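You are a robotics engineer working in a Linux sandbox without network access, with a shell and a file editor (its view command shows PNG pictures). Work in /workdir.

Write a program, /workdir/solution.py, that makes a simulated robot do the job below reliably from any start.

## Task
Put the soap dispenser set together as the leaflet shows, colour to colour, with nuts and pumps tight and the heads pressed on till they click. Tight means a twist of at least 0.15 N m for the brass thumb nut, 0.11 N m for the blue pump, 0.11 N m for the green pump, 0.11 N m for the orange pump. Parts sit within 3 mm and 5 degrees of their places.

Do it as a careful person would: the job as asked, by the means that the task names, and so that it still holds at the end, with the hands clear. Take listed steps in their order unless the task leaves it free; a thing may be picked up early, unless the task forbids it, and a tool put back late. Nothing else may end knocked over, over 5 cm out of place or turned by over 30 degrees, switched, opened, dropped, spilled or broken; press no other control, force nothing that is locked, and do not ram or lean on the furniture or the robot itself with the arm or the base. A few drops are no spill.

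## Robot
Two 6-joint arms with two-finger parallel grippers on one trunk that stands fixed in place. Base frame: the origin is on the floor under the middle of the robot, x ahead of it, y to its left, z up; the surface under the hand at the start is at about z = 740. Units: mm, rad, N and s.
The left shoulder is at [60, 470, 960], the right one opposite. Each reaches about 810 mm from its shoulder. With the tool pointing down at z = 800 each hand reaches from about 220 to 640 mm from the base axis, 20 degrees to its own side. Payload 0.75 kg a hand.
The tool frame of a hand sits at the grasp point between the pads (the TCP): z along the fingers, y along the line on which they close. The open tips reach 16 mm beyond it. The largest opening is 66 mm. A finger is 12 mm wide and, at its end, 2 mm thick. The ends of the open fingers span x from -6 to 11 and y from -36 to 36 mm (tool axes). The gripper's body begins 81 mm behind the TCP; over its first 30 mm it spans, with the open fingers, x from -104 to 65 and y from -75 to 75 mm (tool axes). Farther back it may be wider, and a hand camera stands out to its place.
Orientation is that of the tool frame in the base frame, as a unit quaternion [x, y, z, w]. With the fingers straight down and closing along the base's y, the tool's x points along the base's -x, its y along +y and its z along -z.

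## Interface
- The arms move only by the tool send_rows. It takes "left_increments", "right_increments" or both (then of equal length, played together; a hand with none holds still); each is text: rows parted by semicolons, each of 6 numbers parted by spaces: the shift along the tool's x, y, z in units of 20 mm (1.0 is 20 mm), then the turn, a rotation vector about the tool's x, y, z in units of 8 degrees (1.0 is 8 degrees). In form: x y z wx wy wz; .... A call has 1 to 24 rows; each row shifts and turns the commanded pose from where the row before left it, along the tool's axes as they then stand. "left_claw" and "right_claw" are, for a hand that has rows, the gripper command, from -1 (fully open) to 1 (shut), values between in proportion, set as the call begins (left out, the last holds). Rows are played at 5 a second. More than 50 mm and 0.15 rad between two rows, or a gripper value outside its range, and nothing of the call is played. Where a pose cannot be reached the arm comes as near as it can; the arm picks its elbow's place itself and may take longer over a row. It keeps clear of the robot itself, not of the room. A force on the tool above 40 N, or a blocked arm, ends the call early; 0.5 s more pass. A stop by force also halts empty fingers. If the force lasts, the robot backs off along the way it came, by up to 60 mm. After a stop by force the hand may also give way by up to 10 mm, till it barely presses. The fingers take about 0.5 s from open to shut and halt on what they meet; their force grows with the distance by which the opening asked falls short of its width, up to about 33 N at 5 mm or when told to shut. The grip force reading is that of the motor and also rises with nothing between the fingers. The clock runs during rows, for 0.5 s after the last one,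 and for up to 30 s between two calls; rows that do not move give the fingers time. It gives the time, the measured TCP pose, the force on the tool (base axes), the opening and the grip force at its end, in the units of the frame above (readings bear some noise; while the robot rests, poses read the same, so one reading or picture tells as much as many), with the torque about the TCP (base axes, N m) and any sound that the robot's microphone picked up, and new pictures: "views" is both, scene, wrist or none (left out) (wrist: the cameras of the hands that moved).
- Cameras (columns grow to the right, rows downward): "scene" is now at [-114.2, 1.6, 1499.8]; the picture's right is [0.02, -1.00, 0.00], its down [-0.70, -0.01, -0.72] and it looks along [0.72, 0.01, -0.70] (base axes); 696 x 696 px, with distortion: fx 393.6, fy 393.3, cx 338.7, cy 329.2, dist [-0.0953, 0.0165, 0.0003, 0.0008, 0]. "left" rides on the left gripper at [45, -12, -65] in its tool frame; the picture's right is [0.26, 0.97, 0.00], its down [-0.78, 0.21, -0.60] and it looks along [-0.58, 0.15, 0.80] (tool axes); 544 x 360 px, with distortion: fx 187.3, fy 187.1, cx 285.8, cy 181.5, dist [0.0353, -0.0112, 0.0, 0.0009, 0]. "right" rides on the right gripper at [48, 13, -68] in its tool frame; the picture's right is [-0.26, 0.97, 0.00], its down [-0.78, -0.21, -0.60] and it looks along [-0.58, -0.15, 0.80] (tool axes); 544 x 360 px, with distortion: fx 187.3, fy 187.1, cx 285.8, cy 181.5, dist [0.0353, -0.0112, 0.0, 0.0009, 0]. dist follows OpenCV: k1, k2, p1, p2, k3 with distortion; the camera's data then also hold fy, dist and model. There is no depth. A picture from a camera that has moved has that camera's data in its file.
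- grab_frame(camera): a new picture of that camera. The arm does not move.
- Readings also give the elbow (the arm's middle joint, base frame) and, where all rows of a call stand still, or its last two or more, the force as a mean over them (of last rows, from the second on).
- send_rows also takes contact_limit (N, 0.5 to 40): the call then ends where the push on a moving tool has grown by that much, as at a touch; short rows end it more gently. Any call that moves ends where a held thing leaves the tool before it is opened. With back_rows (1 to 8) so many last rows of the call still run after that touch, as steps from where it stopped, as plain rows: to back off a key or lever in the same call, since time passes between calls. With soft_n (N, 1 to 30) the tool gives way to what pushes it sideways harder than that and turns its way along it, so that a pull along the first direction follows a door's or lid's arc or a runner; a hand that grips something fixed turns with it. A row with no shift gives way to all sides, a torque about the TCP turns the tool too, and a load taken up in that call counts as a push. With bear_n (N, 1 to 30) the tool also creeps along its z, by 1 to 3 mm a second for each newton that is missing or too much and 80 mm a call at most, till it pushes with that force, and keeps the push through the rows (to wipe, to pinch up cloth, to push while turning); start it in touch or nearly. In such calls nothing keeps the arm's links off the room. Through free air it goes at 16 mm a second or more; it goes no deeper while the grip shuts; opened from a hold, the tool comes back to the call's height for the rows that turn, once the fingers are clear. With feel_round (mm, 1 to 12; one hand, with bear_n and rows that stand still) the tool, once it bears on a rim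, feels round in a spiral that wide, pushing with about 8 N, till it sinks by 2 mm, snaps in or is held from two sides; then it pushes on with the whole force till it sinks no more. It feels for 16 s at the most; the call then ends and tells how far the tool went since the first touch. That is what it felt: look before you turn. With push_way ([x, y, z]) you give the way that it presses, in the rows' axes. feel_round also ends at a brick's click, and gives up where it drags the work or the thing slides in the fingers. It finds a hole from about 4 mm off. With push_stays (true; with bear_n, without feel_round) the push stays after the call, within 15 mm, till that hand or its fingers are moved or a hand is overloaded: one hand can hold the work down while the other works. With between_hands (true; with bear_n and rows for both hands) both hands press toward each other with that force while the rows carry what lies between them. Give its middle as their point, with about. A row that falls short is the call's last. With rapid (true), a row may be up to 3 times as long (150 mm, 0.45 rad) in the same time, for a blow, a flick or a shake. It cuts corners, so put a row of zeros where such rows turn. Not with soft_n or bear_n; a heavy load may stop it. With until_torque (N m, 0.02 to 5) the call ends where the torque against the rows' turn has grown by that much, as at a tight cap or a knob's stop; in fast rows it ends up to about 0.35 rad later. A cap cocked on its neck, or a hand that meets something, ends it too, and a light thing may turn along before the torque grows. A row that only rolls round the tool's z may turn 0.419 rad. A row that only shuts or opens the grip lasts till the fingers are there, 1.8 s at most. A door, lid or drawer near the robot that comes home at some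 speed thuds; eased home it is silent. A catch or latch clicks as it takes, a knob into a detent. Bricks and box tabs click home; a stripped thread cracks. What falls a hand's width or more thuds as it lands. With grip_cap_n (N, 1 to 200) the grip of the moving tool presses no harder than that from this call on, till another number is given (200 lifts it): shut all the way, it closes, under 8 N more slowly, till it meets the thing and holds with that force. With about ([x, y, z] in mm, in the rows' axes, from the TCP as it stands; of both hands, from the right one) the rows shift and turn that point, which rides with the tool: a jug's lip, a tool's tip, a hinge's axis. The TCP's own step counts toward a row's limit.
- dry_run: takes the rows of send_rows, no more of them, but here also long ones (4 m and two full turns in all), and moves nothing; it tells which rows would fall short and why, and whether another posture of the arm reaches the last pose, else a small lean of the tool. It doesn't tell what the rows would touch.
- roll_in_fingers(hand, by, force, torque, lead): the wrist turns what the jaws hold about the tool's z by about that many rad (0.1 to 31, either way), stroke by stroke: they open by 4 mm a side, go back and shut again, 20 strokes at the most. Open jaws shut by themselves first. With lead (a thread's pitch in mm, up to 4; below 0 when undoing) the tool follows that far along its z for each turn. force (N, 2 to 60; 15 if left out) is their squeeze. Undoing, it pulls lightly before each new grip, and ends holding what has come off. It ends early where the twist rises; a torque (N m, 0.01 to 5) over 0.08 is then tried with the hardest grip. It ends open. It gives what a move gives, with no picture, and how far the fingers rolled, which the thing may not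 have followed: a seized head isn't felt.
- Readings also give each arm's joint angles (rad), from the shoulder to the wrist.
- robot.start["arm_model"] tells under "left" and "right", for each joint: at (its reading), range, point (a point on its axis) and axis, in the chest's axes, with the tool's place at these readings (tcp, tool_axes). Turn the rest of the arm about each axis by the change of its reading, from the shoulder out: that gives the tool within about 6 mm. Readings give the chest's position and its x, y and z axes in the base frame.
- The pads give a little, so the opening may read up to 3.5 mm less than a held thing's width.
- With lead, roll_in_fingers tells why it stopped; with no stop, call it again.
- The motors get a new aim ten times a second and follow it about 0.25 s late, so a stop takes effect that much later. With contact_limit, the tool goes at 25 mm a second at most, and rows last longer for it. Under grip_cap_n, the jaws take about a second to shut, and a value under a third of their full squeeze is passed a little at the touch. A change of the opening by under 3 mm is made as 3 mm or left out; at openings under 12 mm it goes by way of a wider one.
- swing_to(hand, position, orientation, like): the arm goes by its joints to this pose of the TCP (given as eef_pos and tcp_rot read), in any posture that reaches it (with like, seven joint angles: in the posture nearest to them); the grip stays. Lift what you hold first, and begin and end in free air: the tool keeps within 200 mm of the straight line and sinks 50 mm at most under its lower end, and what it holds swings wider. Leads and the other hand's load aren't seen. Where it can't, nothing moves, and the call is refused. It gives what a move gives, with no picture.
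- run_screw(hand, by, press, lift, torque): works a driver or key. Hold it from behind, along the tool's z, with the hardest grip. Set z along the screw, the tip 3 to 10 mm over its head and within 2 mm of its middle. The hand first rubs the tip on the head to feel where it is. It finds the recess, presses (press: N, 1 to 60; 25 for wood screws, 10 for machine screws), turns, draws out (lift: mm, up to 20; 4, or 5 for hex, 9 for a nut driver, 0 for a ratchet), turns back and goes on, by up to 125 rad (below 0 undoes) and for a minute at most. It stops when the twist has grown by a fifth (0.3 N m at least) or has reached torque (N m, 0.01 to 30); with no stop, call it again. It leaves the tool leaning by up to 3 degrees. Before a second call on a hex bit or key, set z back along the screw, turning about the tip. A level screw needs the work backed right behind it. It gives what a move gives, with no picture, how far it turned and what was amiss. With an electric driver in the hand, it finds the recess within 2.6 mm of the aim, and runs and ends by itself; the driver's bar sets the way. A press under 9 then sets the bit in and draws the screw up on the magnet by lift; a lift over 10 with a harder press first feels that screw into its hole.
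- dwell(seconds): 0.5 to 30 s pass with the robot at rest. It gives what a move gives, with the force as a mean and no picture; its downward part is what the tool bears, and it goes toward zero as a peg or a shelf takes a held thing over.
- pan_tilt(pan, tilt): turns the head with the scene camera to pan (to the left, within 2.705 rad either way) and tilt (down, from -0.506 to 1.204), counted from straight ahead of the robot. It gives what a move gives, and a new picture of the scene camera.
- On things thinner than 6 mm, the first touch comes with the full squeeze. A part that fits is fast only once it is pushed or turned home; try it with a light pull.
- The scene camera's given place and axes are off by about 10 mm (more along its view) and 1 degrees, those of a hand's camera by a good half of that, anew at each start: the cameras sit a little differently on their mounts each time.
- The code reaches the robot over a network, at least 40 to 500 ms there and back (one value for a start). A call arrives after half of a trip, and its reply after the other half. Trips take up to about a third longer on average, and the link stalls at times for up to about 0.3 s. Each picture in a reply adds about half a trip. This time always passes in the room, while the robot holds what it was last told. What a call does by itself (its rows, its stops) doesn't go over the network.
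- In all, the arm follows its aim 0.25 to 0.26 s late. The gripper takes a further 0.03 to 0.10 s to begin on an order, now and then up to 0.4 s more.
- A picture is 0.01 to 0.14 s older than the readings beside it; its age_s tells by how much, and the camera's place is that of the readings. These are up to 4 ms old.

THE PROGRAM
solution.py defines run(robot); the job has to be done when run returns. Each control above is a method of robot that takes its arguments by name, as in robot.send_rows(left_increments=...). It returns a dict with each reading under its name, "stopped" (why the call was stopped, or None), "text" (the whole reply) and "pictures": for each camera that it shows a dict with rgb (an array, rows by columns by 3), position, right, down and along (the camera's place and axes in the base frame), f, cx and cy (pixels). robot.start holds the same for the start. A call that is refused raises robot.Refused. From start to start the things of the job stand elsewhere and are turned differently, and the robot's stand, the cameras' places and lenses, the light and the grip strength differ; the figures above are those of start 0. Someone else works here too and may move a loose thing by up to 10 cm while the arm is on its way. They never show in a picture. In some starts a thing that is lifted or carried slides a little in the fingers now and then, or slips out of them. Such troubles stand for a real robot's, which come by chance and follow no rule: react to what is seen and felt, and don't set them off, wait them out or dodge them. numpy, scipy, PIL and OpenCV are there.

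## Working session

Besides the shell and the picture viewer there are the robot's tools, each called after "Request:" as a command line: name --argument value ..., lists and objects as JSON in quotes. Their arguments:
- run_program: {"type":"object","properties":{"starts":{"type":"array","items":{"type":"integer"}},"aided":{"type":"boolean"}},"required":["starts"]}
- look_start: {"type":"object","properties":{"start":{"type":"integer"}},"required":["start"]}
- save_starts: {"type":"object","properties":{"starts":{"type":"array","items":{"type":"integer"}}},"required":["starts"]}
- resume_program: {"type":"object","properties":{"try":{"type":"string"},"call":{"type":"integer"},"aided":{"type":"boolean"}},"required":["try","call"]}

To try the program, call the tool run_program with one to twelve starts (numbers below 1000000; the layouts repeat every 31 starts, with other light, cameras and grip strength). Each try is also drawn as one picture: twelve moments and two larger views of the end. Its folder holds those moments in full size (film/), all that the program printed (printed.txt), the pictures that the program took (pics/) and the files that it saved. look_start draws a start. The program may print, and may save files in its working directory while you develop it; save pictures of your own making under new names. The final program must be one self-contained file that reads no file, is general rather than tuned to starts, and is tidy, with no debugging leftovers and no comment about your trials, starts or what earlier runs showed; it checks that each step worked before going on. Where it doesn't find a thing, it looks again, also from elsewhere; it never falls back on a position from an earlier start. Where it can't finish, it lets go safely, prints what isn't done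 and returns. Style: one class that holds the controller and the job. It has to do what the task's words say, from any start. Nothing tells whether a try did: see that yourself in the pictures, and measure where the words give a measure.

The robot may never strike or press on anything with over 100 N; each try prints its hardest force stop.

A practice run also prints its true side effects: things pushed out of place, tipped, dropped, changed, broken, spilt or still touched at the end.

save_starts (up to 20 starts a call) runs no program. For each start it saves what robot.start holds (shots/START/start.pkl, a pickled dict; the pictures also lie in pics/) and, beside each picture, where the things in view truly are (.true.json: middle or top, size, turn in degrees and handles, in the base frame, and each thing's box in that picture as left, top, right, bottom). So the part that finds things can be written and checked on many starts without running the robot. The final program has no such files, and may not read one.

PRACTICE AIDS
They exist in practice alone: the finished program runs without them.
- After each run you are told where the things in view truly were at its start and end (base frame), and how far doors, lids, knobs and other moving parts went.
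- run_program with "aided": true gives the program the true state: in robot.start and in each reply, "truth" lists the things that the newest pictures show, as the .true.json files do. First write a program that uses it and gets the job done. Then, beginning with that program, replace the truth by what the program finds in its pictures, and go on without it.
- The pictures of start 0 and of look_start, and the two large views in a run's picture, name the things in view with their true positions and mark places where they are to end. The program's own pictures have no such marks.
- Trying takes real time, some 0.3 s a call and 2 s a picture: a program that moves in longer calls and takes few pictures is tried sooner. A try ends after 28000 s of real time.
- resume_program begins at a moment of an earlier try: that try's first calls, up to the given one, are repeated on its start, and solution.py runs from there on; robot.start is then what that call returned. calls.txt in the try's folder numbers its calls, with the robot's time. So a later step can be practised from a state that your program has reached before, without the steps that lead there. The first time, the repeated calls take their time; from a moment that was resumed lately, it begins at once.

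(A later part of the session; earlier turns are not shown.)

```bash
cd /workdir && ls src dev bak | head -150 && wc -l src/*
```

```text
bak:
src_075
src_076
src_077
src_ctx11
src_ctx13
src_ctx14
src_ctx15
src_ctx9

dev:
ba.py
cal.py
ctl.py
e1.py
e10.py
e11.py
e12.py
e13.py
e14.py
e15.py
e16.py
e17.py
e18.py
e19.py
e2.py
e20.py
e21.py
e22.py
e23.py
e24.py
e25.py
e3.py
e4.py
e5.py
e6.py
e7.py
e8.py
e9.py
ed.py
f1.py
fitk.py
fitshape.py
getcal.py
kin.py
lab.py
lint.py
off.py
ortho.py
p.py
p1.py
p2.py
p3.py
pumps.pkl
s.sh
s1.py
s2.py
s3.py
sh.py
show.py
t1.py
t10.py
t11.py
t12.py
t13.py
t14.py
t15.py
t16.py
t17.py
t18.py
t19.py
t2.py
t20.py
t21.py
t22.py
t23.py
t24.py
t25.py
t26.py
t27.py
t3.py
t30.py
t31.py
t32.py
t33.py
t34.py
t35.py
t36.py
t37.py
t38.py
t39.py
t4.py
t40.py
t41.py
t42.py
t43.py
t44.py
t45.py
t46.py
t47.py
t48.py
t49.py
t5.py
t50.py
t51.py
t52.py
t53.py
t54.py
t55.py
t56.py
t57.py
t58.py
t6.py
t60.py
t61.py
t62.py
t7.py
t8.py
t9.py
top.py
trace.py
tv.py
v.py
vis.py
w.py
w.sh
x1.py
x10.py
x2.py
x3.py
x4.py
x5.py
x6.py
x7.py
x8.py
x9.py
xlib.py

src:
a_geom.py
b_shapes.py
c_vision.py
c_wsearch.py
d_plan.py
e_motion.py
f_survey.py
g_handling.py
h_job.py
z_run.py
   281 src/a_geom.py
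   141 src/b_shapes.py
   295 src/c_vision.py
   162 src/c_wsearch.py
   455 src/d_plan.py
   271 src/e_motion.py
   217 src/f_survey.py
   485 src/g_handling.py
   287 src/h_job.py
     4 src/z_run.py
  2598 total
```

```bash
cd /workdir && cat src/g_handling.py
```

```text
    # ---- taking things up and putting them down

    def refit(self, name, views, spread=None, least=0.35):
        """Fits a thing anew to views from near by; the fit says whether it is seen about where it was thought to be."""
        thing = self.things[name]
        if spread is None and (thing.shape.kind not in RESTING or thing.shape is BAR):
            spread = (4, 4, 0.8, 0.002, 0.002, 0.02)
        T = thing.T
        if name in self.fitted:
            T = self.upright(name)
        elif thing.shape.kind not in RESTING:
            T = pose(rot_z(heading(T)), np.r_[T[:2, 3], TABLE])
        shape, blockers = self.looks_of(name)

        def fit_from(start):
            return fit_part(views, shape, start, spread, reaches=(9, 6, 4, 3, 2), blockers=blockers)

        fit, nudges, bonus = fit_from(T), [], 0.03
        if name == "stand" and 0.1 < fit.share < 0.5:
            nudges, bonus = [np.r_[way, 0, 0, turn] for way in ring(8, 8, 0, sides=6) for turn in (0.025, -0.025)], 0.12
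        elif shape.kind == "head" and name in self.fitted:
            nudges = [np.r_[np.zeros(5), turn] for turn in (0.11, -0.11)]
        rivals = [fit] + [fit_from(nudged(T, nudge)) for nudge in nudges]
        fit = max(rivals, key=lambda rival: rival.share + bonus * (rival is rivals[0]))
        fit.seen = fit.share > least
        if fit.seen:
            self.place(name, fit.T)
        return fit

    def upright(self, name):
        """The pose of a fitted part, level and at the height that its seat gives it."""
        T = self.things[name].T
        return pose(rot_z(heading(T)), np.r_[T[:2, 3], self.seat_of(name)[2, 3] - self.sunk[name]])

    def glimpse(self, name, views):
        """Refits a thing, and first the stand if it is fitted to that."""
        if name not in self.fitted:
            return self.refit(name, views)
        stand, fit = self.refit("stand", views), self.refit(name, views, (2, 2, 2, 0.01, 0.01, 0.1))
        fit.absent = stand.absent
        return fit

    def sight(self, name, views):
        """Refits a thing that has to be there.

        The stand may be hidden once it has been looked for; a part that has stirred may have toppled.
        """
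        fit = self.glimpse(name, views)
        if name in ["stand"] + self.fitted:
            there = fit.seen or ("stand" in self.searched and not fit.absent)
        else:
            stirred = name in ORDER and (fit.share < 0.55 or np.linalg.norm(fit.x[:3]) > 6)
            there = fit.seen and not (stirred and name not in self.searched)
        if not there:
            self.lost.update([name] + ["stand"] * (name in self.fitted))
            raise Setback(f"the {name} isn't as it was")

    def peek(self, hand, name, view):
        """A view from a little aside, where the held part hides less of a thing.

        The arm isn't stretched for it: there the friction of its joints reads as a great force, which stops it.
        """
        thing, T, q = self.things[name], self.target(hand), self.arms[hand].goal

        def shown(way):
            moved = Record(**{**vars(view), "T": shifted(view.T, way)})
            return len(outline(moved, thing.shape, thing.T, self.obstacles(name))[0]) / (np.linalg.norm(way) + 100)

        for way in sorted((way for far in (65, 100) for way in ring(far, far, 10, sides=8)), key=shown, reverse=True):
            aside = way_out(hand, q, self.balls(hand), self.obstacles(), [[way]])
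            if aside and aside.q[2] > min(q[2] - 0.05, 0.95):
                self.slide(hand, shifted(T, way), 12)
                view = self.look(hand)
                self.slide(hand, T, 12)
                break
        return view

    def ranked(self, moves):
        """Moves from the best to the worst; those like one that has gone wrong cost more."""
        for move in moves:
            move.cost += 3 * sum(move.hand == bad.hand and np.abs(move.q - bad.q).max() < 0.35 for bad in self.failed)
        return sorted(moves, key=lambda move: move.cost)

    def reach_for(self, name, move):
        """Brings the open hand round a thing, correcting by sight."""
        hand, thing, self.trying = move.hand, self.things[name], move
        self.set_gap(hand, move.opening)
        self.travel(hand, move.entry.q)
        views = [self.look(hand)]
        self.sight(name, views)
        for stop in move.entry.stops[-2::-1]:
            self.slide(hand, thing.T @ inverse(move.T) @ stop, 10)
            views.append(self.look(hand))
            self.sight(name, views)
        for other, neighbour in self.things.items():
            near = np.linalg.norm(apply(neighbour.T, neighbour.shape.corners) - thing.T[:3, 3], axis=1).min() < 110
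            if near and other not in (name, "leaflet", *self.fitted) and name not in self.fitted:
                self.refit(other, views, least=0.5)
        way = straight(self.target(hand), thing.T @ move.grasp, 8)
        if clearance(hand_balls(move.opening), np.array(way), self.obstacles()).min() < 0.3:
            raise Setback(f"there is no room to take the {name} that way")
        self.follow(hand, way)
        self.settle(hand)

    def take(self, name, move):
        """Grips a thing and measures how it sits in the fingers."""
        hand, arm, thing = move.hand, self.arms[move.hand], self.things[name]
        self.reach_for(name, move)
        self.set_gap(hand, 0, grip_cap_n=FULL_GRIP)
        arm.held, arm.grip = name, inverse(self.tool(hand)) @ thing.T
        arm.grip[1, 3] -= apply(arm.grip, apply(move.grasp, PAD))[1]
        arm.hold = Record(move=move, grip=arm.grip, gap=self.gap(hand), swell=None, unseen=0)
        return self.look(hand)

    def preview(self, move):
        """Looks at the stand from where the hand is going to hold the bar, which may hide it then."""
        over = [(0, shifted(self.seat_of("neck bar"), LIFT["bar"] * UP))]
        for spot in put_moves(move.hand, hold_table("bar", move, move.grasp), over, self.obstacles(), 0):
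            self.set_gap(move.hand, OPEN)
            self.travel(move.hand, spot.q)
            self.sight("stand", [self.look(move.hand)])
            self.searched.add("stand")

    def pick_up(self, name, move):
        if name == "neck bar":
            self.preview(move)
        self.take(name, move)
        self.withdraw(move.hand)
        self.look_at_hold(move.hand, self.arms[move.hand].grip)

    def let_go(self, hand):
        """Takes the strain off the arm and opens the fingers."""
        arm = self.arms[hand]
        self.place(arm.held, self.tool(hand) @ arm.grip)
        arm.held = None
        self.play(hand, [self.joints(hand)] * 2, push=NO_PUSH)
        self.set_gap(hand, arm.hold.move.opening)

    def give_up_hold(self, hand):
        """Marks a hold as unfit for seating, so that the part is taken anew; False if that was tried often enough."""
        move = self.arms[hand].hold.move
        if not move.fits or len(self.failed) > 3:
            return False
        move.fits = False
        self.failed.append(move)
        return True

    def look_at_hold(self, hand, grip):
        """A new view; it is a setback if the held part has slipped far from a grip, or its hold can't be trusted.

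        The fingers close a little when the bar has slid to their very tips.
        """
        view, arm = self.look(hand), self.arms[hand]
        slid = np.linalg.norm(apply(arm.grip @ arm.hold.move.grasp, PAD) - PAD)
        at_tips = arm.held == "neck bar" and self.gap(hand) < arm.hold.gap - 0.7
        if (arm.hold.unseen > 1 or slid > 7.5 or at_tips) and self.give_up_hold(hand):
            raise Setback(f"the {arm.held} isn't held well enough")
        slip = to_vector(pose(None, -PAD) @ arm.grip @ inverse(grip) @ pose(None, PAD))
        if np.linalg.norm(slip[:3]) > 7 or np.linalg.norm(slip[3:]) > 0.2:
            raise Setback(f"the {arm.held} has slipped in the fingers")
        return view

    def stopover(self, hand, later=None):
        """The best way to lay the held part down, to be taken up anew or later on.

        The table rights a pump that droops from its tube, and a part that sits too badly to be set down squarely.
        """
        arm = self.arms[hand]
        thing, things, taken = self.things[arm.held], self.obstacles(), arm.hold.move
        if thing.shape is BAR:
            places = [(0, self.homes[arm.held])]
        else:
            places = free_places(thing.shape, taken.T, things + (later or []), self.area)
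        fittings = fitting_costs(thing.shape, self.goals(arm.held), later or things)
        for held, cost in [(taken.grasp, DETOUR)] if taken.width < 5 else [(inverse(arm.grip), DETOUR), (taken.grasp, 4 * DETOUR)]:
            hold = hold_table(thing.shape.kind, taken, held)
            stops = stopovers(thing.shape, places, [(hand, hold, 0)], fittings, later or things)
            move = first_free(self.ranked(put_moves(hand, hold, stops, things, 40, cost)), thing.shape, things)
            if move:
                return move
        return None

    def lay_down(self, hand, move):
        """Lays the held part down; with no move for it, back where it was taken from."""
        arm = self.arms[hand]
        move = self.trying = move or arm.hold.move
        name, thing, grip = arm.held, self.things[arm.held], arm.grip
        self.travel(hand, move.lift.q)
        self.look_at_hold(hand, grip)
        tool = move.T @ move.grasp
        floor, lowest = (apply(T, thing.shape.corners)[:, 2].min() for T in (move.T, tool @ arm.grip))
        with suppress(Setback):
            for stop in move.lift.stops[-2::-1]:
                self.slide(hand, stop, 10)
            self.slide(hand, shifted(tool, (np.clip(max(floor, TABLE) - lowest, -5, 8) - 1.5) * UP), 6)
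        if np.linalg.norm((self.tool(hand) - tool)[:3, 3]) > 25:
            raise Setback(f"the {name} can't be laid down there")
        self.let_go(hand)
        thing.T = move.T
        self.lost.add(name)
        self.withdraw(hand)
        self.search(name)

    # ---- fitting the parts

    def support_of(self, name):
        colour, kind = name.split()
        return {"pump": colour + " bottle", "head": colour + " pump"}.get(kind, "stand")

    def seat_of(self, name):
        """Where a part sits before it is tightened or pressed; pumps and heads go by what bears them."""
        seat = self.things["stand"].T @ pose(None, (0, *SEATS[name]))
        support = self.support_of(name)
        if support in self.fitted:
            bearer = self.things[support]
            seat[:2, 3] = apply(bearer.T, (0, 0, bearer.shape.high[2]))[:2]
        return seat

    def goals(self, name):
        """The poses in which a part may be seated, each with a cost. A head can be turned to the front afterwards."""
        seat = self.seat_of(name)
        if SHAPES[name].kind != "head":
            return [(0, seat)]
        return [(abs(turn) / 150 + 1.5 * (turn != 0), seat @ pose(rot_z(np.radians(180 + turn))))
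                for turn in range(-180, 180, 30)]

    def fitting(self, hand):
        """The best way to bring the held part down onto its seat."""
        arm = self.arms[hand]
        kind = SHAPES[arm.held].kind
        hold, lift = hold_table(kind, arm.hold.move, inverse(arm.grip)), LIFT[kind]
        for move in self.ranked(put_moves(hand, hold, self.goals(arm.held), self.obstacles(), lift, hold.fitting)):
            tool = forward(hand, move.q)
            move.rise = joint_path(hand, straight(tool, shifted(tool, (lift + 10) * UP), 15), move.q)
            if move.rise:
                return move
        return None

    def seated(self, hand):
        """The tool's pose with the held part on its seat."""
        arm = self.arms[hand]
        return self.seat_of(arm.held) @ arm.hold.on_seat @ inverse(arm.grip)

    def off_seat(self, hand):
        """How far the held part is from its seat."""
        return ((self.tool(hand) - self.seated(hand)) @ self.arms[hand].grip)[:3, 3]

    def peck(self, hand, goal, mouth, stir):
        """Lifts the tool, lowers it toward a goal, stirs, and lowers it on."""
        start, above, below = self.target(hand), shifted(goal, mouth.hover * UP), shifted(goal, mouth.lower * UP)
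        stops = [start, shifted(start, max(above[2, 3] - start[2, 3], 0) * UP), above, shifted(goal, mouth.upper * UP)]
        poses = [T for a, b, step in zip(stops, stops[1:], (6, 8, 3)) for T in straight(a, b, step)]
        pushes = [0] * len(poses)
        for a in np.arange(1, 8 * stir.rounds + 1) * np.pi / 4:
            level, width = between(stops[-1], below, a / (2 * np.pi * stir.rounds)), min(a / (9 * stir.rounds - 7.5), 1)
            poses.append(shifted(turned_about(level, apply(goal, PAD), width * stir.turn * np.sin(2 * a)),
                                 width * stir.radius * np.array([np.cos(a), np.sin(a), 0])))
            pushes.append(stir.push)
        poses += [below] * 2 if stir.shove else straight(below, shifted(below, -3 * UP), 3)
        pushes += [stir.shove] * (len(poses) - len(pushes))
        self.follow(hand, poses, push=np.outer(pushes, [0, 0, -1, 0, 0, 0]))

    def hover(self, hand, height):
        """Holds the part over its seat and looks at both."""
        arm = self.arms[hand]
        self.slide(hand, shifted(self.seated(hand), height * UP), 8, push=NO_PUSH)
        arm.hold.views = arm.hold.views[-2:] + [self.look_at_hold(hand, arm.hold.planned)]
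        self.glimpse(self.support_of(arm.held), arm.hold.views)

    def lower_tube(self, hand):
        """Feels for the neck with a pump's tube, which is only in it if nothing stops it or holds it aside."""
        top, across = max(TUBE_LEVELS), self.target(hand)[:3, 1] * [1, 1, 0]
        for count, (ahead, aside) in enumerate(TUBE_TRIALS):
            if count % 3 == 0:
                self.hover(hand, top)
            trial = ahead * np.cross(across, UP) + aside * across
            for height, share in TUBE_LEVELS.items():
                aim = height * UP + share * trial
                self.slide(hand, shifted(self.seated(hand), aim), 5)
                miss = self.off_seat(hand) - aim
                if height < top and (miss[2] > 4.5 or np.linalg.norm(miss) > 6):
                    self.slide(hand, shifted(self.seated(hand), trial + top * UP), 8)
                    break
            else:
                return
        raise Setback("the tube doesn't find the neck")

    def enter(self, hand):
        """Feels for the mouth that the held part has to pass, along a widening spiral, and sets the part home."""
        arm = self.arms[hand]
        kind = SHAPES[arm.held].kind
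        mouth, stir = MOUTHS[kind], STIRS[kind]
        hover, upper, _, entered = mouth
        for count in range(15):
            if count % 4 == 0:
                self.hover(hand, hover)
            if count % 4 == 0 and kind in RIMS:
                aside, top = RIMS[kind]
                goal = self.seated(hand)
                self.peck(hand, shifted(goal, aside * (-1) ** (count // 4) * goal[:3, 1]), mouth, stir._replace(rounds=0))
                arm.hold.on_seat[2, 3] = np.clip(arm.hold.on_seat[2, 3] + self.off_seat(hand)[2] - top, -3.5, 4.5)
            way = np.array([np.cos(2.4 * count), np.sin(2.4 * count), 0])
            self.peck(hand, shifted(self.seated(hand), stir.apart * np.sqrt(count) * way), mouth, stir)
            if entered < self.off_seat(hand)[2] < min(upper, entered + 7) and not stir.shove:
                self.slide(hand, shifted(self.seated(hand), self.off_seat(hand) * [1, 1, 0] + (entered - 5) * UP), 4)
            if self.off_seat(hand)[2] < entered:
                break
        else:
            raise Setback(f"the {arm.held} doesn't go in")
        for _ in range(3):
            self.slide(hand, shifted(self.seated(hand), self.off_seat(hand) * [1, 1, 0] - 2.5 * UP), 4, push=NO_PUSH)
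            if self.off_seat(hand)[2] < 2:
                break
            self.peck(hand, self.target(hand), Mouth(0, 0, 0, 0), stir)

    def seat(self, name, move):
        """Sets the held part on its counterpart, by sight and by feel. A head stays in the fingers to be pressed on."""
        hand, arm, kind, self.trying = move.hand, self.arms[move.hand], SHAPES[name].kind, move
        hold, support = arm.hold, self.support_of(name)
        spin = pose(rot_z(heading(inverse(self.seat_of(name)) @ move.T)))
        hold.on_seat, hold.planned = spin.copy(), arm.grip
        self.travel(hand, move.rise[-1])
        hold.views = [self.look_at_hold(hand, hold.planned)]
        if kind == "bar" or not self.glimpse(support, hold.views).seen:
            hold.views.append(self.peek(hand, support, hold.views[0]))
            self.sight(support, hold.views)
        try:
            if kind == "pump":
                self.lower_tube(hand)
            self.enter(hand)
        except Setback:
            self.lost.add("stand")
            self.give_up_hold(hand)
            rise = forward(hand, move.rise[-1])[2, 3] - self.target(hand)[2, 3]
            self.slide(hand, shifted(self.target(hand), rise * UP), 8, push=NO_PUSH)
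            raise
        self.fitted.append(name)
        self.things[name].T, self.sunk[name] = self.seat_of(name) @ spin, 0.0
        if kind != "head" or move.width != TURNED_WIDTH[kind] or lean(self.tool(hand)) < 115:
            self.let_go(hand)
            self.things[name].T = self.seat_of(name) @ spin
            self.leave(hand, name)

    def sits(self, name, views, least=0.4):
        """Whether a part is seen to sit upright in its place."""
        self.refit("stand", views)
        fit = self.refit(name, views, (2, 2, 4, 0.03, 0.03, 0.1), least)
        off = fit.T[:3, 3] - self.seat_of(name)[:3, 3] + self.sunk[name] * UP
        highest = max(MOUTHS[SHAPES[name].kind].entered, 5)
        return fit.seen and np.abs(off[:2]).max() < 6 and -8 < off[2] < highest and lean(fit.T) < 6

    def leave(self, hand, name):
        """Draws the open hand back from a fitted part, and checks that it sits right."""
        self.withdraw(hand)
        if not self.sits(name, [self.look(hand)], 0.5):
            self.lost.update((name, "stand"))
            raise Setback(f"the {name} doesn't seem to sit right")
        self.things[name].T = self.upright(name)

    # ---- turning and pressing

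    def swing_round(self, hand, axis, angle, step=0.14, **options):
        """Turns the tool about the vertical through a point, and tells how far it got."""
        start = self.target(hand)
        turns = np.linspace(0, angle, int(abs(angle) / step) + 2)[1:]
        self.follow(hand, [turned_about(start, axis, turn) for turn in turns], **options)
        return angle / 2 + wrap(heading(self.target(hand) @ inverse(start)) - angle / 2)

    def best_turn(self, name, angles):
        thing, things = self.things[name], self.obstacles(name)
        move = first_free(self.ranked(turn_moves(thing.shape, thing.T, angles, things)), thing.shape, things, False)
        if move is None:
            raise Setback(f"no hand can turn the {name}")
        return move

    def tighten(self, name):
        """Runs a nut or pump down with a light grip till it is snug, then turns it firmly till it twice holds the twist."""
        thing, thread = self.things[name], THREADS[SHAPES[name].kind]
        move = self.best_turn(name, [-LONG_STROKE])
        hand, firm = move.hand, thread.firm
        snug, proofs, turned = False, 0, 0.0
        self.reach_for(name, move)
        while turned < 4 * np.pi * thread.travel / thread.pitch + 6 * SHORT_STROKE:
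            self.centre_on(name, move)
            self.set_gap(hand, 0, grip_cap_n=firm if snug else thread.light)
            gap = self.gap(hand)
            if gap < move.width - 6:
                self.lost.update((name, "stand"))
                raise Setback(f"the fingers miss the {name}")
            angle = self.swing_round(hand, thing.T[:3, 3], max(move.angle, -SHORT_STROKE) if snug else move.angle,
                                     SHORT_STROKE / 23.5 if snug else 0.14, until_torque=thread.tight if snug else SNUG)
            stopped, turned = bool(self.reading["stopped"]), turned - angle
            self.sunk[name] = min(self.sunk[name] - angle * thread.pitch / (2 * np.pi), thread.travel)
            far_down = self.sunk[name] > 0.8 * thread.travel
            held = stopped or (far_down and self.gap(hand) < gap - 1.2)
            if snug and not stopped:
                firm = min(1.25 * firm, thread.firmest)
            proofs = proofs + held if snug else 0
            snug = held or (snug and far_down)
            self.set_gap(hand, move.opening)
            if stopped:
                self.swing(hand, self.joints(hand))
            if proofs == 2:
                if self.sunk[name] < thread.travel / 3 and not self.failed:
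                    raise Setback(f"the {name} stops too early")
                self.fast.add(name)
                self.sunk[name] = thread.travel
                return self.leave(hand, name)
            self.swing_round(hand, thing.T[:3, 3], -angle)
        raise Setback(f"the {name} doesn't get tight")

    def centre_on(self, name, move):
        """Sets the open hand on a part's axis, a little toward where the stand began, so that it doesn't wander."""
        hand, thing = move.hand, self.things[name]
        self.glimpse(name, [self.look(hand)])
        thing.T = pose(move.T[:3, :3], self.upright(name)[:3, 3])
        home = apply(self.homes["stand"], (0, *SEATS[name])) - thing.T[:3, 3]
        self.slide(hand, shifted(thing.T @ move.grasp, np.clip(0.25 * home, -2, 2) * [1, 1, 0]), 5)
        self.settle(hand)

    def askew(self, name):
        """The turn that brings a head's spout to the front."""
        return wrap(heading(self.things["stand"].T) + np.pi - heading(self.things[name].T))

    def press_on(self, name):
        """Presses a seated head down till it clicks, in the grip that it came in or in a new one."""
        for _ in range(3):
            if not self.holder_of(name):
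                self.take(name, self.best_turn(name, [0.2, -0.2]))
            hand = self.holder_of(name)
            if any(self.press(hand, force) for force in SNAP_FORCES):
                self.fast.add(name)
                self.sunk[name] = SNAP_TRAVEL
            self.swing(hand, self.joints(hand))
            self.let_go(hand)
            self.leave(hand, name)
            if name in self.fast:
                return
        raise Setback(f"the {name} doesn't click")

    def face_front(self, name):
        """Turns a head's spout to the front, and presses it right down, where it can't stand askew."""
        thing = self.things[name]
        for count in range(7):
            angle = self.askew(name)
            ways = [way + np.sign(way) * 2 * BOTTLE_PLAY for way in (angle, angle - 2 * np.pi * np.sign(angle))]
            move = self.best_turn(name, ways)
            hand = move.hand
            self.take(name, move)
            self.swing_round(hand, thing.T[:3, 3], move.angle)
            self.refit("stand", [self.look(hand)])
            squared = abs(self.askew(name)) < 0.3
            if squared:
                self.press(hand, HOME_FORCE)
                squared = self.square_up(hand, name) or count > 2
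            self.let_go(hand)
            self.leave(hand, name)
            if squared and abs(self.askew(name)) < np.radians(3):
                return
        raise Setback(f"the {name} doesn't face the front")

    def square_up(self, hand, name):
        """Gives a held head its last turns; False if the hand strayed in them, which makes the bottle bind.

        The bottle goes along as far as its play in the well lets it. So the turns take it to the end of that play,
        and from there to the middle.
        """
        self.slide(hand, self.tool(hand))
        side, places = np.sign(self.askew(name)), []
        for beyond in (-2.5 * side * BOTTLE_PLAY, side * BOTTLE_PLAY, 0):
            self.swing_round(hand, self.things[name].T[:3, 3], self.askew(name) + beyond, 0.04)
            self.refit("stand", [self.look(hand)])
            places.append(apply(self.tool(hand), PAD)[:2])
        return np.linalg.norm(np.ptp(places, axis=0)) < 5.5

    def press(self, hand, force):
        """Presses straight down and eases off again in one move; True if that made a click."""
        pushes = np.outer([0.2, 0.4, 0.6, 0.7, 0.8, 0.9, 1, 1, 1, 0.8, 0.6, 0.4, 0.2, 0, 0], [0, 0, -force, 0, 0, 0])
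        down = joint_path(hand, [shifted(self.tool(hand), -3 * UP)], self.arms[hand].goal)
        try:
            self.play(hand, down * len(pushes), push=pushes)
        except Setback as setback:
            print(setback)
        return "snap" in self.reading["text"]
```

```bash
cd /workdir && cat src/h_job.py && cat mk.py && cat dev/s.sh
```

```text
    # ---- the job

    def holder_of(self, name):
        return next((hand for hand, arm in self.arms.items() if arm.held == name), None)

    def best_pick(self, name, later=None):
        thing, things = self.things[name], self.obstacles(name)
        return first_free(self.ranked(pick_moves(thing.shape, thing.T, self.goals(name), things, later, self.area)),
                          thing.shape, things)

    def fetch(self, name, later=None):
        """Gets a part into a hand, unless it is in one."""
        for _ in range(5):
            if self.holder_of(name):
                return self.holder_of(name)
            self.look_after_knocks()
            move = self.best_pick(name, later)
            if move:
                self.pick_up(name, move)
            else:
                self.make_way(name)
        raise Setback(f"the {name} can't be got at")

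    def note_knocks(self):
        """Notes whether the pump holder is close to a hand after a setback, and so may have been pushed."""
        name = "pump holder"
        for hand in HANDS if self.homes else ():
            if clearance(self.balls(hand), self.tool(hand)[None], [self.things[name]], floor=0, ample=60)[0] < 60:
                self.dragged.setdefault(name, self.things[name].T)
                self.knocked.add(name)

    def look_after_knocks(self):
        while self.knocked:
            self.search(self.knocked.pop())

    def make_way(self, name):
        """Looks again at a part that the hands can't get at, or else moves the thing that keeps them from it."""
        if name not in self.searched:
            return self.search(name)
        thing = self.things[name]
        costs = {}
        for other in [other for other in ORDER + list(DRAGS) if other != name and other not in self.fitted]:
            room = clearance(part_balls(thing.shape), thing.T[None], [self.things[other]], floor=0, ample=140)[0]
            if room < 140:
                cost = min(pick_cost(thing.shape, thing.T, self.obstacles(name, other)), 50)
                costs[other] = cost + room / 30 + 10 * (other in self.searched)
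        for other in sorted(costs, key=costs.get):
            if other in DRAGS:
                move = self.best_drag(other, self.freeing_goals(other, name))
                if move:
                    return self.clear_and_drag(other, move)
            elif costs[other] < 60 and self.best_pick(other, self.obstacles(other)):
                return self.set_aside(other, self.obstacles(other))
        self.rake(name)

    def rake(self, name):
        """Draws a part out of a tight place with the fingertips."""
        thing, things = self.things[name], self.obstacles(name)
        move = first_free(self.ranked(rake_moves(thing.shape, thing.T, things)), thing.shape, things, False)
        if move is None:
            raise Setback(f"the {name} can't be got at")
        hand = move.hand
        self.reach_for(name, move)
        self.lost.add(name)
        touch = shifted(self.target(hand), -RAKE.hover * UP)
        self.slide(hand, touch, 3, push=[0, 0, -move.push, 0, 0, 0])
        self.slide(hand, shifted(touch, move.way), 5)
        self.slide(hand, shifted(touch, move.way + 2 * RAKE.hover * UP), 6, push=NO_PUSH)
        thing.T = shifted(thing.T, move.way)
        self.withdraw(hand)
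        self.search(name)

    def after_drag(self, name, goal, part):
        """A part's pose and the things around it, once a fixture has been dragged to a goal."""
        fixture = self.things[name]
        motion = goal @ inverse(fixture.T)
        after = {key: Record(shape=other.shape, T=motion @ other.T) if key == name or rides_on(fixture, other) else other
                 for key, other in self.things.items()}
        return after.pop(part).T, list(after.values())

    def clear_and_drag(self, name, move):
        """Drags a fixture out of the way; but first sets aside a part that it would shut in."""
        for part in [part for part in ORDER if part not in self.fitted]:
            thing, (T, later) = self.things[part], self.after_drag(name, move.goal, part)
            if (pick_cost(thing.shape, T, later) > max(pick_cost(thing.shape, thing.T, self.obstacles(part)) + 2, 6)
                    and self.best_pick(part, later)):
                return self.set_aside(part, later)
        self.dragged.setdefault(name, self.things[name].T)
        return self.drag(name, move)

    def freeing_goals(self, name, part):
        """Where to drag a fixture so that a part can be taken, the best place first."""
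        fixture, goals = self.things[name], []
        for far in DRAGS[name].distances:
            for goal in drag_goals(fixture, far):
                inside = (self.area[:, :2] @ goal[:2, 3] + self.area[:, 2]).max() < 70
                if inside and sweeps_clear(fixture, goal, self.obstacles(name)):
                    cost = pick_cost(SHAPES[part], *self.after_drag(name, goal, part))
                    goals.append((cost + far / 50 + 2 * abs(heading(goal @ inverse(fixture.T))), goal))
            if sum(cost < 6 for cost, _ in goals) > 2:
                break
        return [goal for cost, goal in sorted(goals, key=lambda entry: entry[0])[:25] if np.isfinite(cost)]

    def best_drag(self, name, goals):
        """The grasp that drags a fixture to the first of some goals that an arm can bring it to."""
        fixture, things = self.things[name], self.obstacles(name)
        for goal in goals:
            move = first_free(self.ranked(drag_moves(fixture, goal, things)), fixture.shape, things, False)
            if move:
                move.goal = goal
                return move
        return None

    def drag(self, name, move):
        """Drags a fixture over the table, with what lies on it."""
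        hand, fixture = move.hand, self.things[name]
        riders = [key for key in ORDER if key not in self.fitted and rides_on(fixture, self.things[key])]
        self.take(name, move)
        start, hold = fixture.T, inverse(fixture.T) @ self.target(hand)
        goal = pose(rot_z(heading(move.goal @ inverse(start))) @ start[:3, :3], np.r_[move.goal[:2, 3], start[2, 3]])
        self.lost.update([name] + riders)
        self.follow(hand, [T @ hold for T in straight(start, goal, 6)])
        behind = apply(self.target(hand), PAD) - apply(self.tool(hand), PAD)
        self.slide(hand, shifted(self.target(hand), behind * [1, 1, 0]), 4)
        self.let_go(hand)
        for key in riders:
            self.things[key].T = fixture.T @ inverse(start) @ self.things[key].T
        self.withdraw(hand)
        for key in [name] + riders:
            self.search(key)
        self.homes[name] = fixture.T

    def put_back(self, name):
        """Drags a fixture that has been moved back to where it stood, if need be in stages."""
        self.look_after_knocks()
        fixture, home = self.things[name], self.dragged[name]

        def astray(T):
            return max(np.linalg.norm((home - T)[:2, 3]) / DRAGS[name].leeway,
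                       abs(wrap(heading(home) - heading(T), np.pi)) / np.radians(18))

        for _ in range(5):
            if astray(fixture.T) < 1:
                return
            goals = [goal for far in DRAGS[name].distances for goal in drag_goals(fixture, far)]
            if fixture.shape is not STAND:
                turn = wrap(heading(home) - heading(fixture.T), np.pi)
                back = nudged(fixture.T, np.r_[(home - fixture.T)[:2, 3], 0, 0, 0, turn])
                goals += [shifted(back, way) for way in [0, *ring(10, 10, 0, sides=8), *ring(22, 22, 0, sides=8)]]
            nearer = [goal for goal in sorted(goals, key=astray)[:60] if astray(goal) < astray(fixture.T) - 0.25]
            move = self.best_drag(name, (goal for goal in nearer if sweeps_clear(fixture, goal, self.obstacles(name))))
            if move is None:
                break
            self.drag(name, move)
        raise Setback(f"the {name} can't be put back")

    def set_aside(self, name, later):
        hand = self.fetch(name, later)
        move = self.stopover(hand, later)
        self.lay_down(hand, move)
        if move is None:
            raise Setback(f"there is no place for the {name}")

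    def by_its_turn(self, name):
        """The things around a part when its turn comes, with the stand having crept toward it."""
        off = apply(inverse(self.things["stand"].T), self.things[name].T[:3, 3])
        creep = self.things["stand"].T[:3, :3] @ unit(np.r_[off[0], off[1] - np.clip(off[1], -160, 160), 0]) * CREEP
        places = {key: min(self.goals(key), key=lambda goal: goal[0])[1] for key in ORDER[:ORDER.index(name)]}
        places["stand"] = self.things["stand"].T
        return [Record(shape=other.shape, T=shifted(places[key], creep)) if key in places else other
                for key, other in self.things.items() if key != name]

    def keep_in_reach(self, name):
        """Moves a part that would be hard to get at when its turn comes."""
        thing, later = self.things[name], self.by_its_turn(name)
        now = pick_cost(thing.shape, thing.T, self.obstacles(name))
        if self.holder_of(name) or pick_cost(thing.shape, thing.T, later) > np.clip(now + 3, 8, 12):
            self.set_aside(name, later)

    def fit(self, name):
        """Seats a part, by way of the table where the first grip won't do, and makes it fast.

        An earlier part that has been knocked off its seat comes first.
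        """
        for earlier in ORDER[:ORDER.index(name)]:
            if earlier not in self.fitted:
                self.empty_hands(earlier)
                self.fit(earlier)
        for count in range(5):
            if name in self.fitted:
                break
            hand = self.fetch(name)
            direct = self.fitting(hand)
            detour = None if direct and direct.cost < DETOUR + 5 else self.stopover(hand)
            if direct and (detour is None or direct.cost < detour.cost + DETOUR * count):
                self.seat(name, direct)
            else:
                self.lay_down(hand, detour)
                self.failed += [] if detour else [self.trying]
        if name not in self.fitted:
            raise Setback(f"the {name} can't be brought to its place")
        kind = SHAPES[name].kind
        if kind in THREADS and name not in self.fast:
            self.tighten(name)
        if kind == "head" and name not in self.fast:
            self.press_on(name)
        if kind == "head":
            self.face_front(name)
        self.done.add(name)

    def free_hands(self):
        """Notes what isn't held any more, lets go of what is fixed, and draws the hands back from it."""
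        for hand, arm in self.arms.items():
            if np.abs(arm.goal - PARKED).max() < 0.1 and not arm.held:
                continue
            self.play(hand, [self.joints(hand)] * 3, push=NO_PUSH)
            if arm.held:
                self.place(arm.held, self.tool(hand) @ arm.grip)
                if self.is_empty(hand):
                    self.lost.add(arm.held)
                    arm.held = None
                elif arm.held in self.fitted or arm.held not in ORDER:
                    self.let_go(hand)
            if not arm.held and self.gap(hand) < 32:
                self.set_gap(hand, self.gap(hand) + SLACK)
            self.swing(hand, self.joints(hand))
            if clearance(self.balls(hand), self.target(hand)[None], self.obstacles())[0] < 15:
                self.withdraw(hand)

    def empty_hands(self, kept=None):
        for hand, arm in self.arms.items():
            if arm.held not in (None, kept):
                self.lay_down(hand, self.stopover(hand))

    def recover(self, subject=None):
        """After a setback: gets the hands clear, looks for what has got away, and puts down all but the step's subject."""
        self.note_knocks()
        self.free_hands()
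        if "neck bar" in self.lost:
            self.lost.update(["stand"] + self.fitted)
        for name in sorted(self.lost, key=list(SHAPES).index):
            self.search(name)
        self.empty_hands(subject)

    def attempt(self, step, *arguments):
        """Runs a step, and after a setback again."""
        self.failed, self.searched = [], set()
        for count in range(8):
            self.trying = None
            try:
                if count:
                    self.recover(*arguments)
                return step(*arguments)
            except (Setback, ValueError, LookupError, self.robot.Refused) as setback:
                print(setback)
                reason = str(setback)
                self.failed += [self.trying] if self.trying else []
        raise Setback(reason)

    def assemble(self):
        self.attempt(self.survey)
        for name in ORDER[4:]:
            self.attempt(self.keep_in_reach, name)
        for name in ORDER:
            self.attempt(self.fit, name)

    def rest_arms(self):
        self.empty_hands()
        for hand in HANDS:
            self.park(hand)

    def work(self):
        """Does the job; where it can't, it leaves all in a safe state and says what is left."""
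        left = []
        try:
            self.assemble()
        except Setback as setback:
            left.append(f"{setback}; not fitted: " + ", ".join(name for name in ORDER if name not in self.done))
            self.lost.clear()
            with suppress(Setback):
                self.free_hands()
        for step in [(self.rest_arms,)] + [(self.put_back, name) for name in self.dragged] + [(self.rest_arms,)]:
            try:
                self.attempt(*step)
            except Setback as setback:
                left.append(str(setback))
        print("Not done: " + "; ".join(left) if left else "The set is put together.")
#!/usr/bin/env python3
"""mk.py [KEY=val ...] [from=RUN:tagpart] : builds the traced solution.py;  mk.py final : the plain one"""
import sys,glob,base64,zlib,re
src=''.join(open(f).read() for f in sorted(glob.glob('/workdir/src/[a-y]_*.py')))
if sys.argv[1:]==['final']: open('/workdir/solution.py','w').write(src+open('/workdir/src/z_run.py').read()); sys.exit()
head='\n'; tail=''
for a in sys.argv[1:]:
    k,v=a.split('=',1)
    if k=='from':
        run,tag=v.split(':'); d=glob.glob('/workdir/runs/'+run+'*')[0]; f=sorted(glob.glob(d+'/state_*'+tag+'*.pkl'))[0]; t=float(f.split('state_')[1].split('_')[0])
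        calls=[l.split() for l in open(d+'/calls.txt')]; n=[c[0] for c in calls if c[0].isdigit() and abs(float(c[1])-t)<.11]
        print('resume',d.split('/')[-1],'call',n,f.split('/')[-1]); head+='STATE=%r\n'%base64.b64encode(zlib.compress(open(f,'rb').read()))
    elif k=='with': tail+=open(v).read()
    else: head+='%s=%s\n'%(k,v)
open('/workdir/solution.py','w').write(src+head+open('/workdir/dev/trace.py').read()+tail)
#!/bin/bash
# s.sh RUN.. : setbacks and endings
for r in "$@"; do for d in /workdir/runs/${r}_*; do echo "== $(basename $d) done $(grep -c ' DONE' $d/trace.txt) last $(grep -E '^ *[0-9]+ ' $d/trace.txt | tail -1 | awk '{print $1}')"
awk '/^ *[0-9]+ /{t=$1} /^ *[0-9]+ +(REACH_FOR|SEAT|LAY_DOWN|TIGHTEN|PRESS_ON|DRAG|SEARCH|LEAVE)/{c=$2" "$3" "$4} /SETBACK|Error|^ +! /{print "  ",t,c,"|",substr($0,1,130)}' $d/trace.txt | grep -v 'heard: snap' | head -${N:-8}; done; done
```

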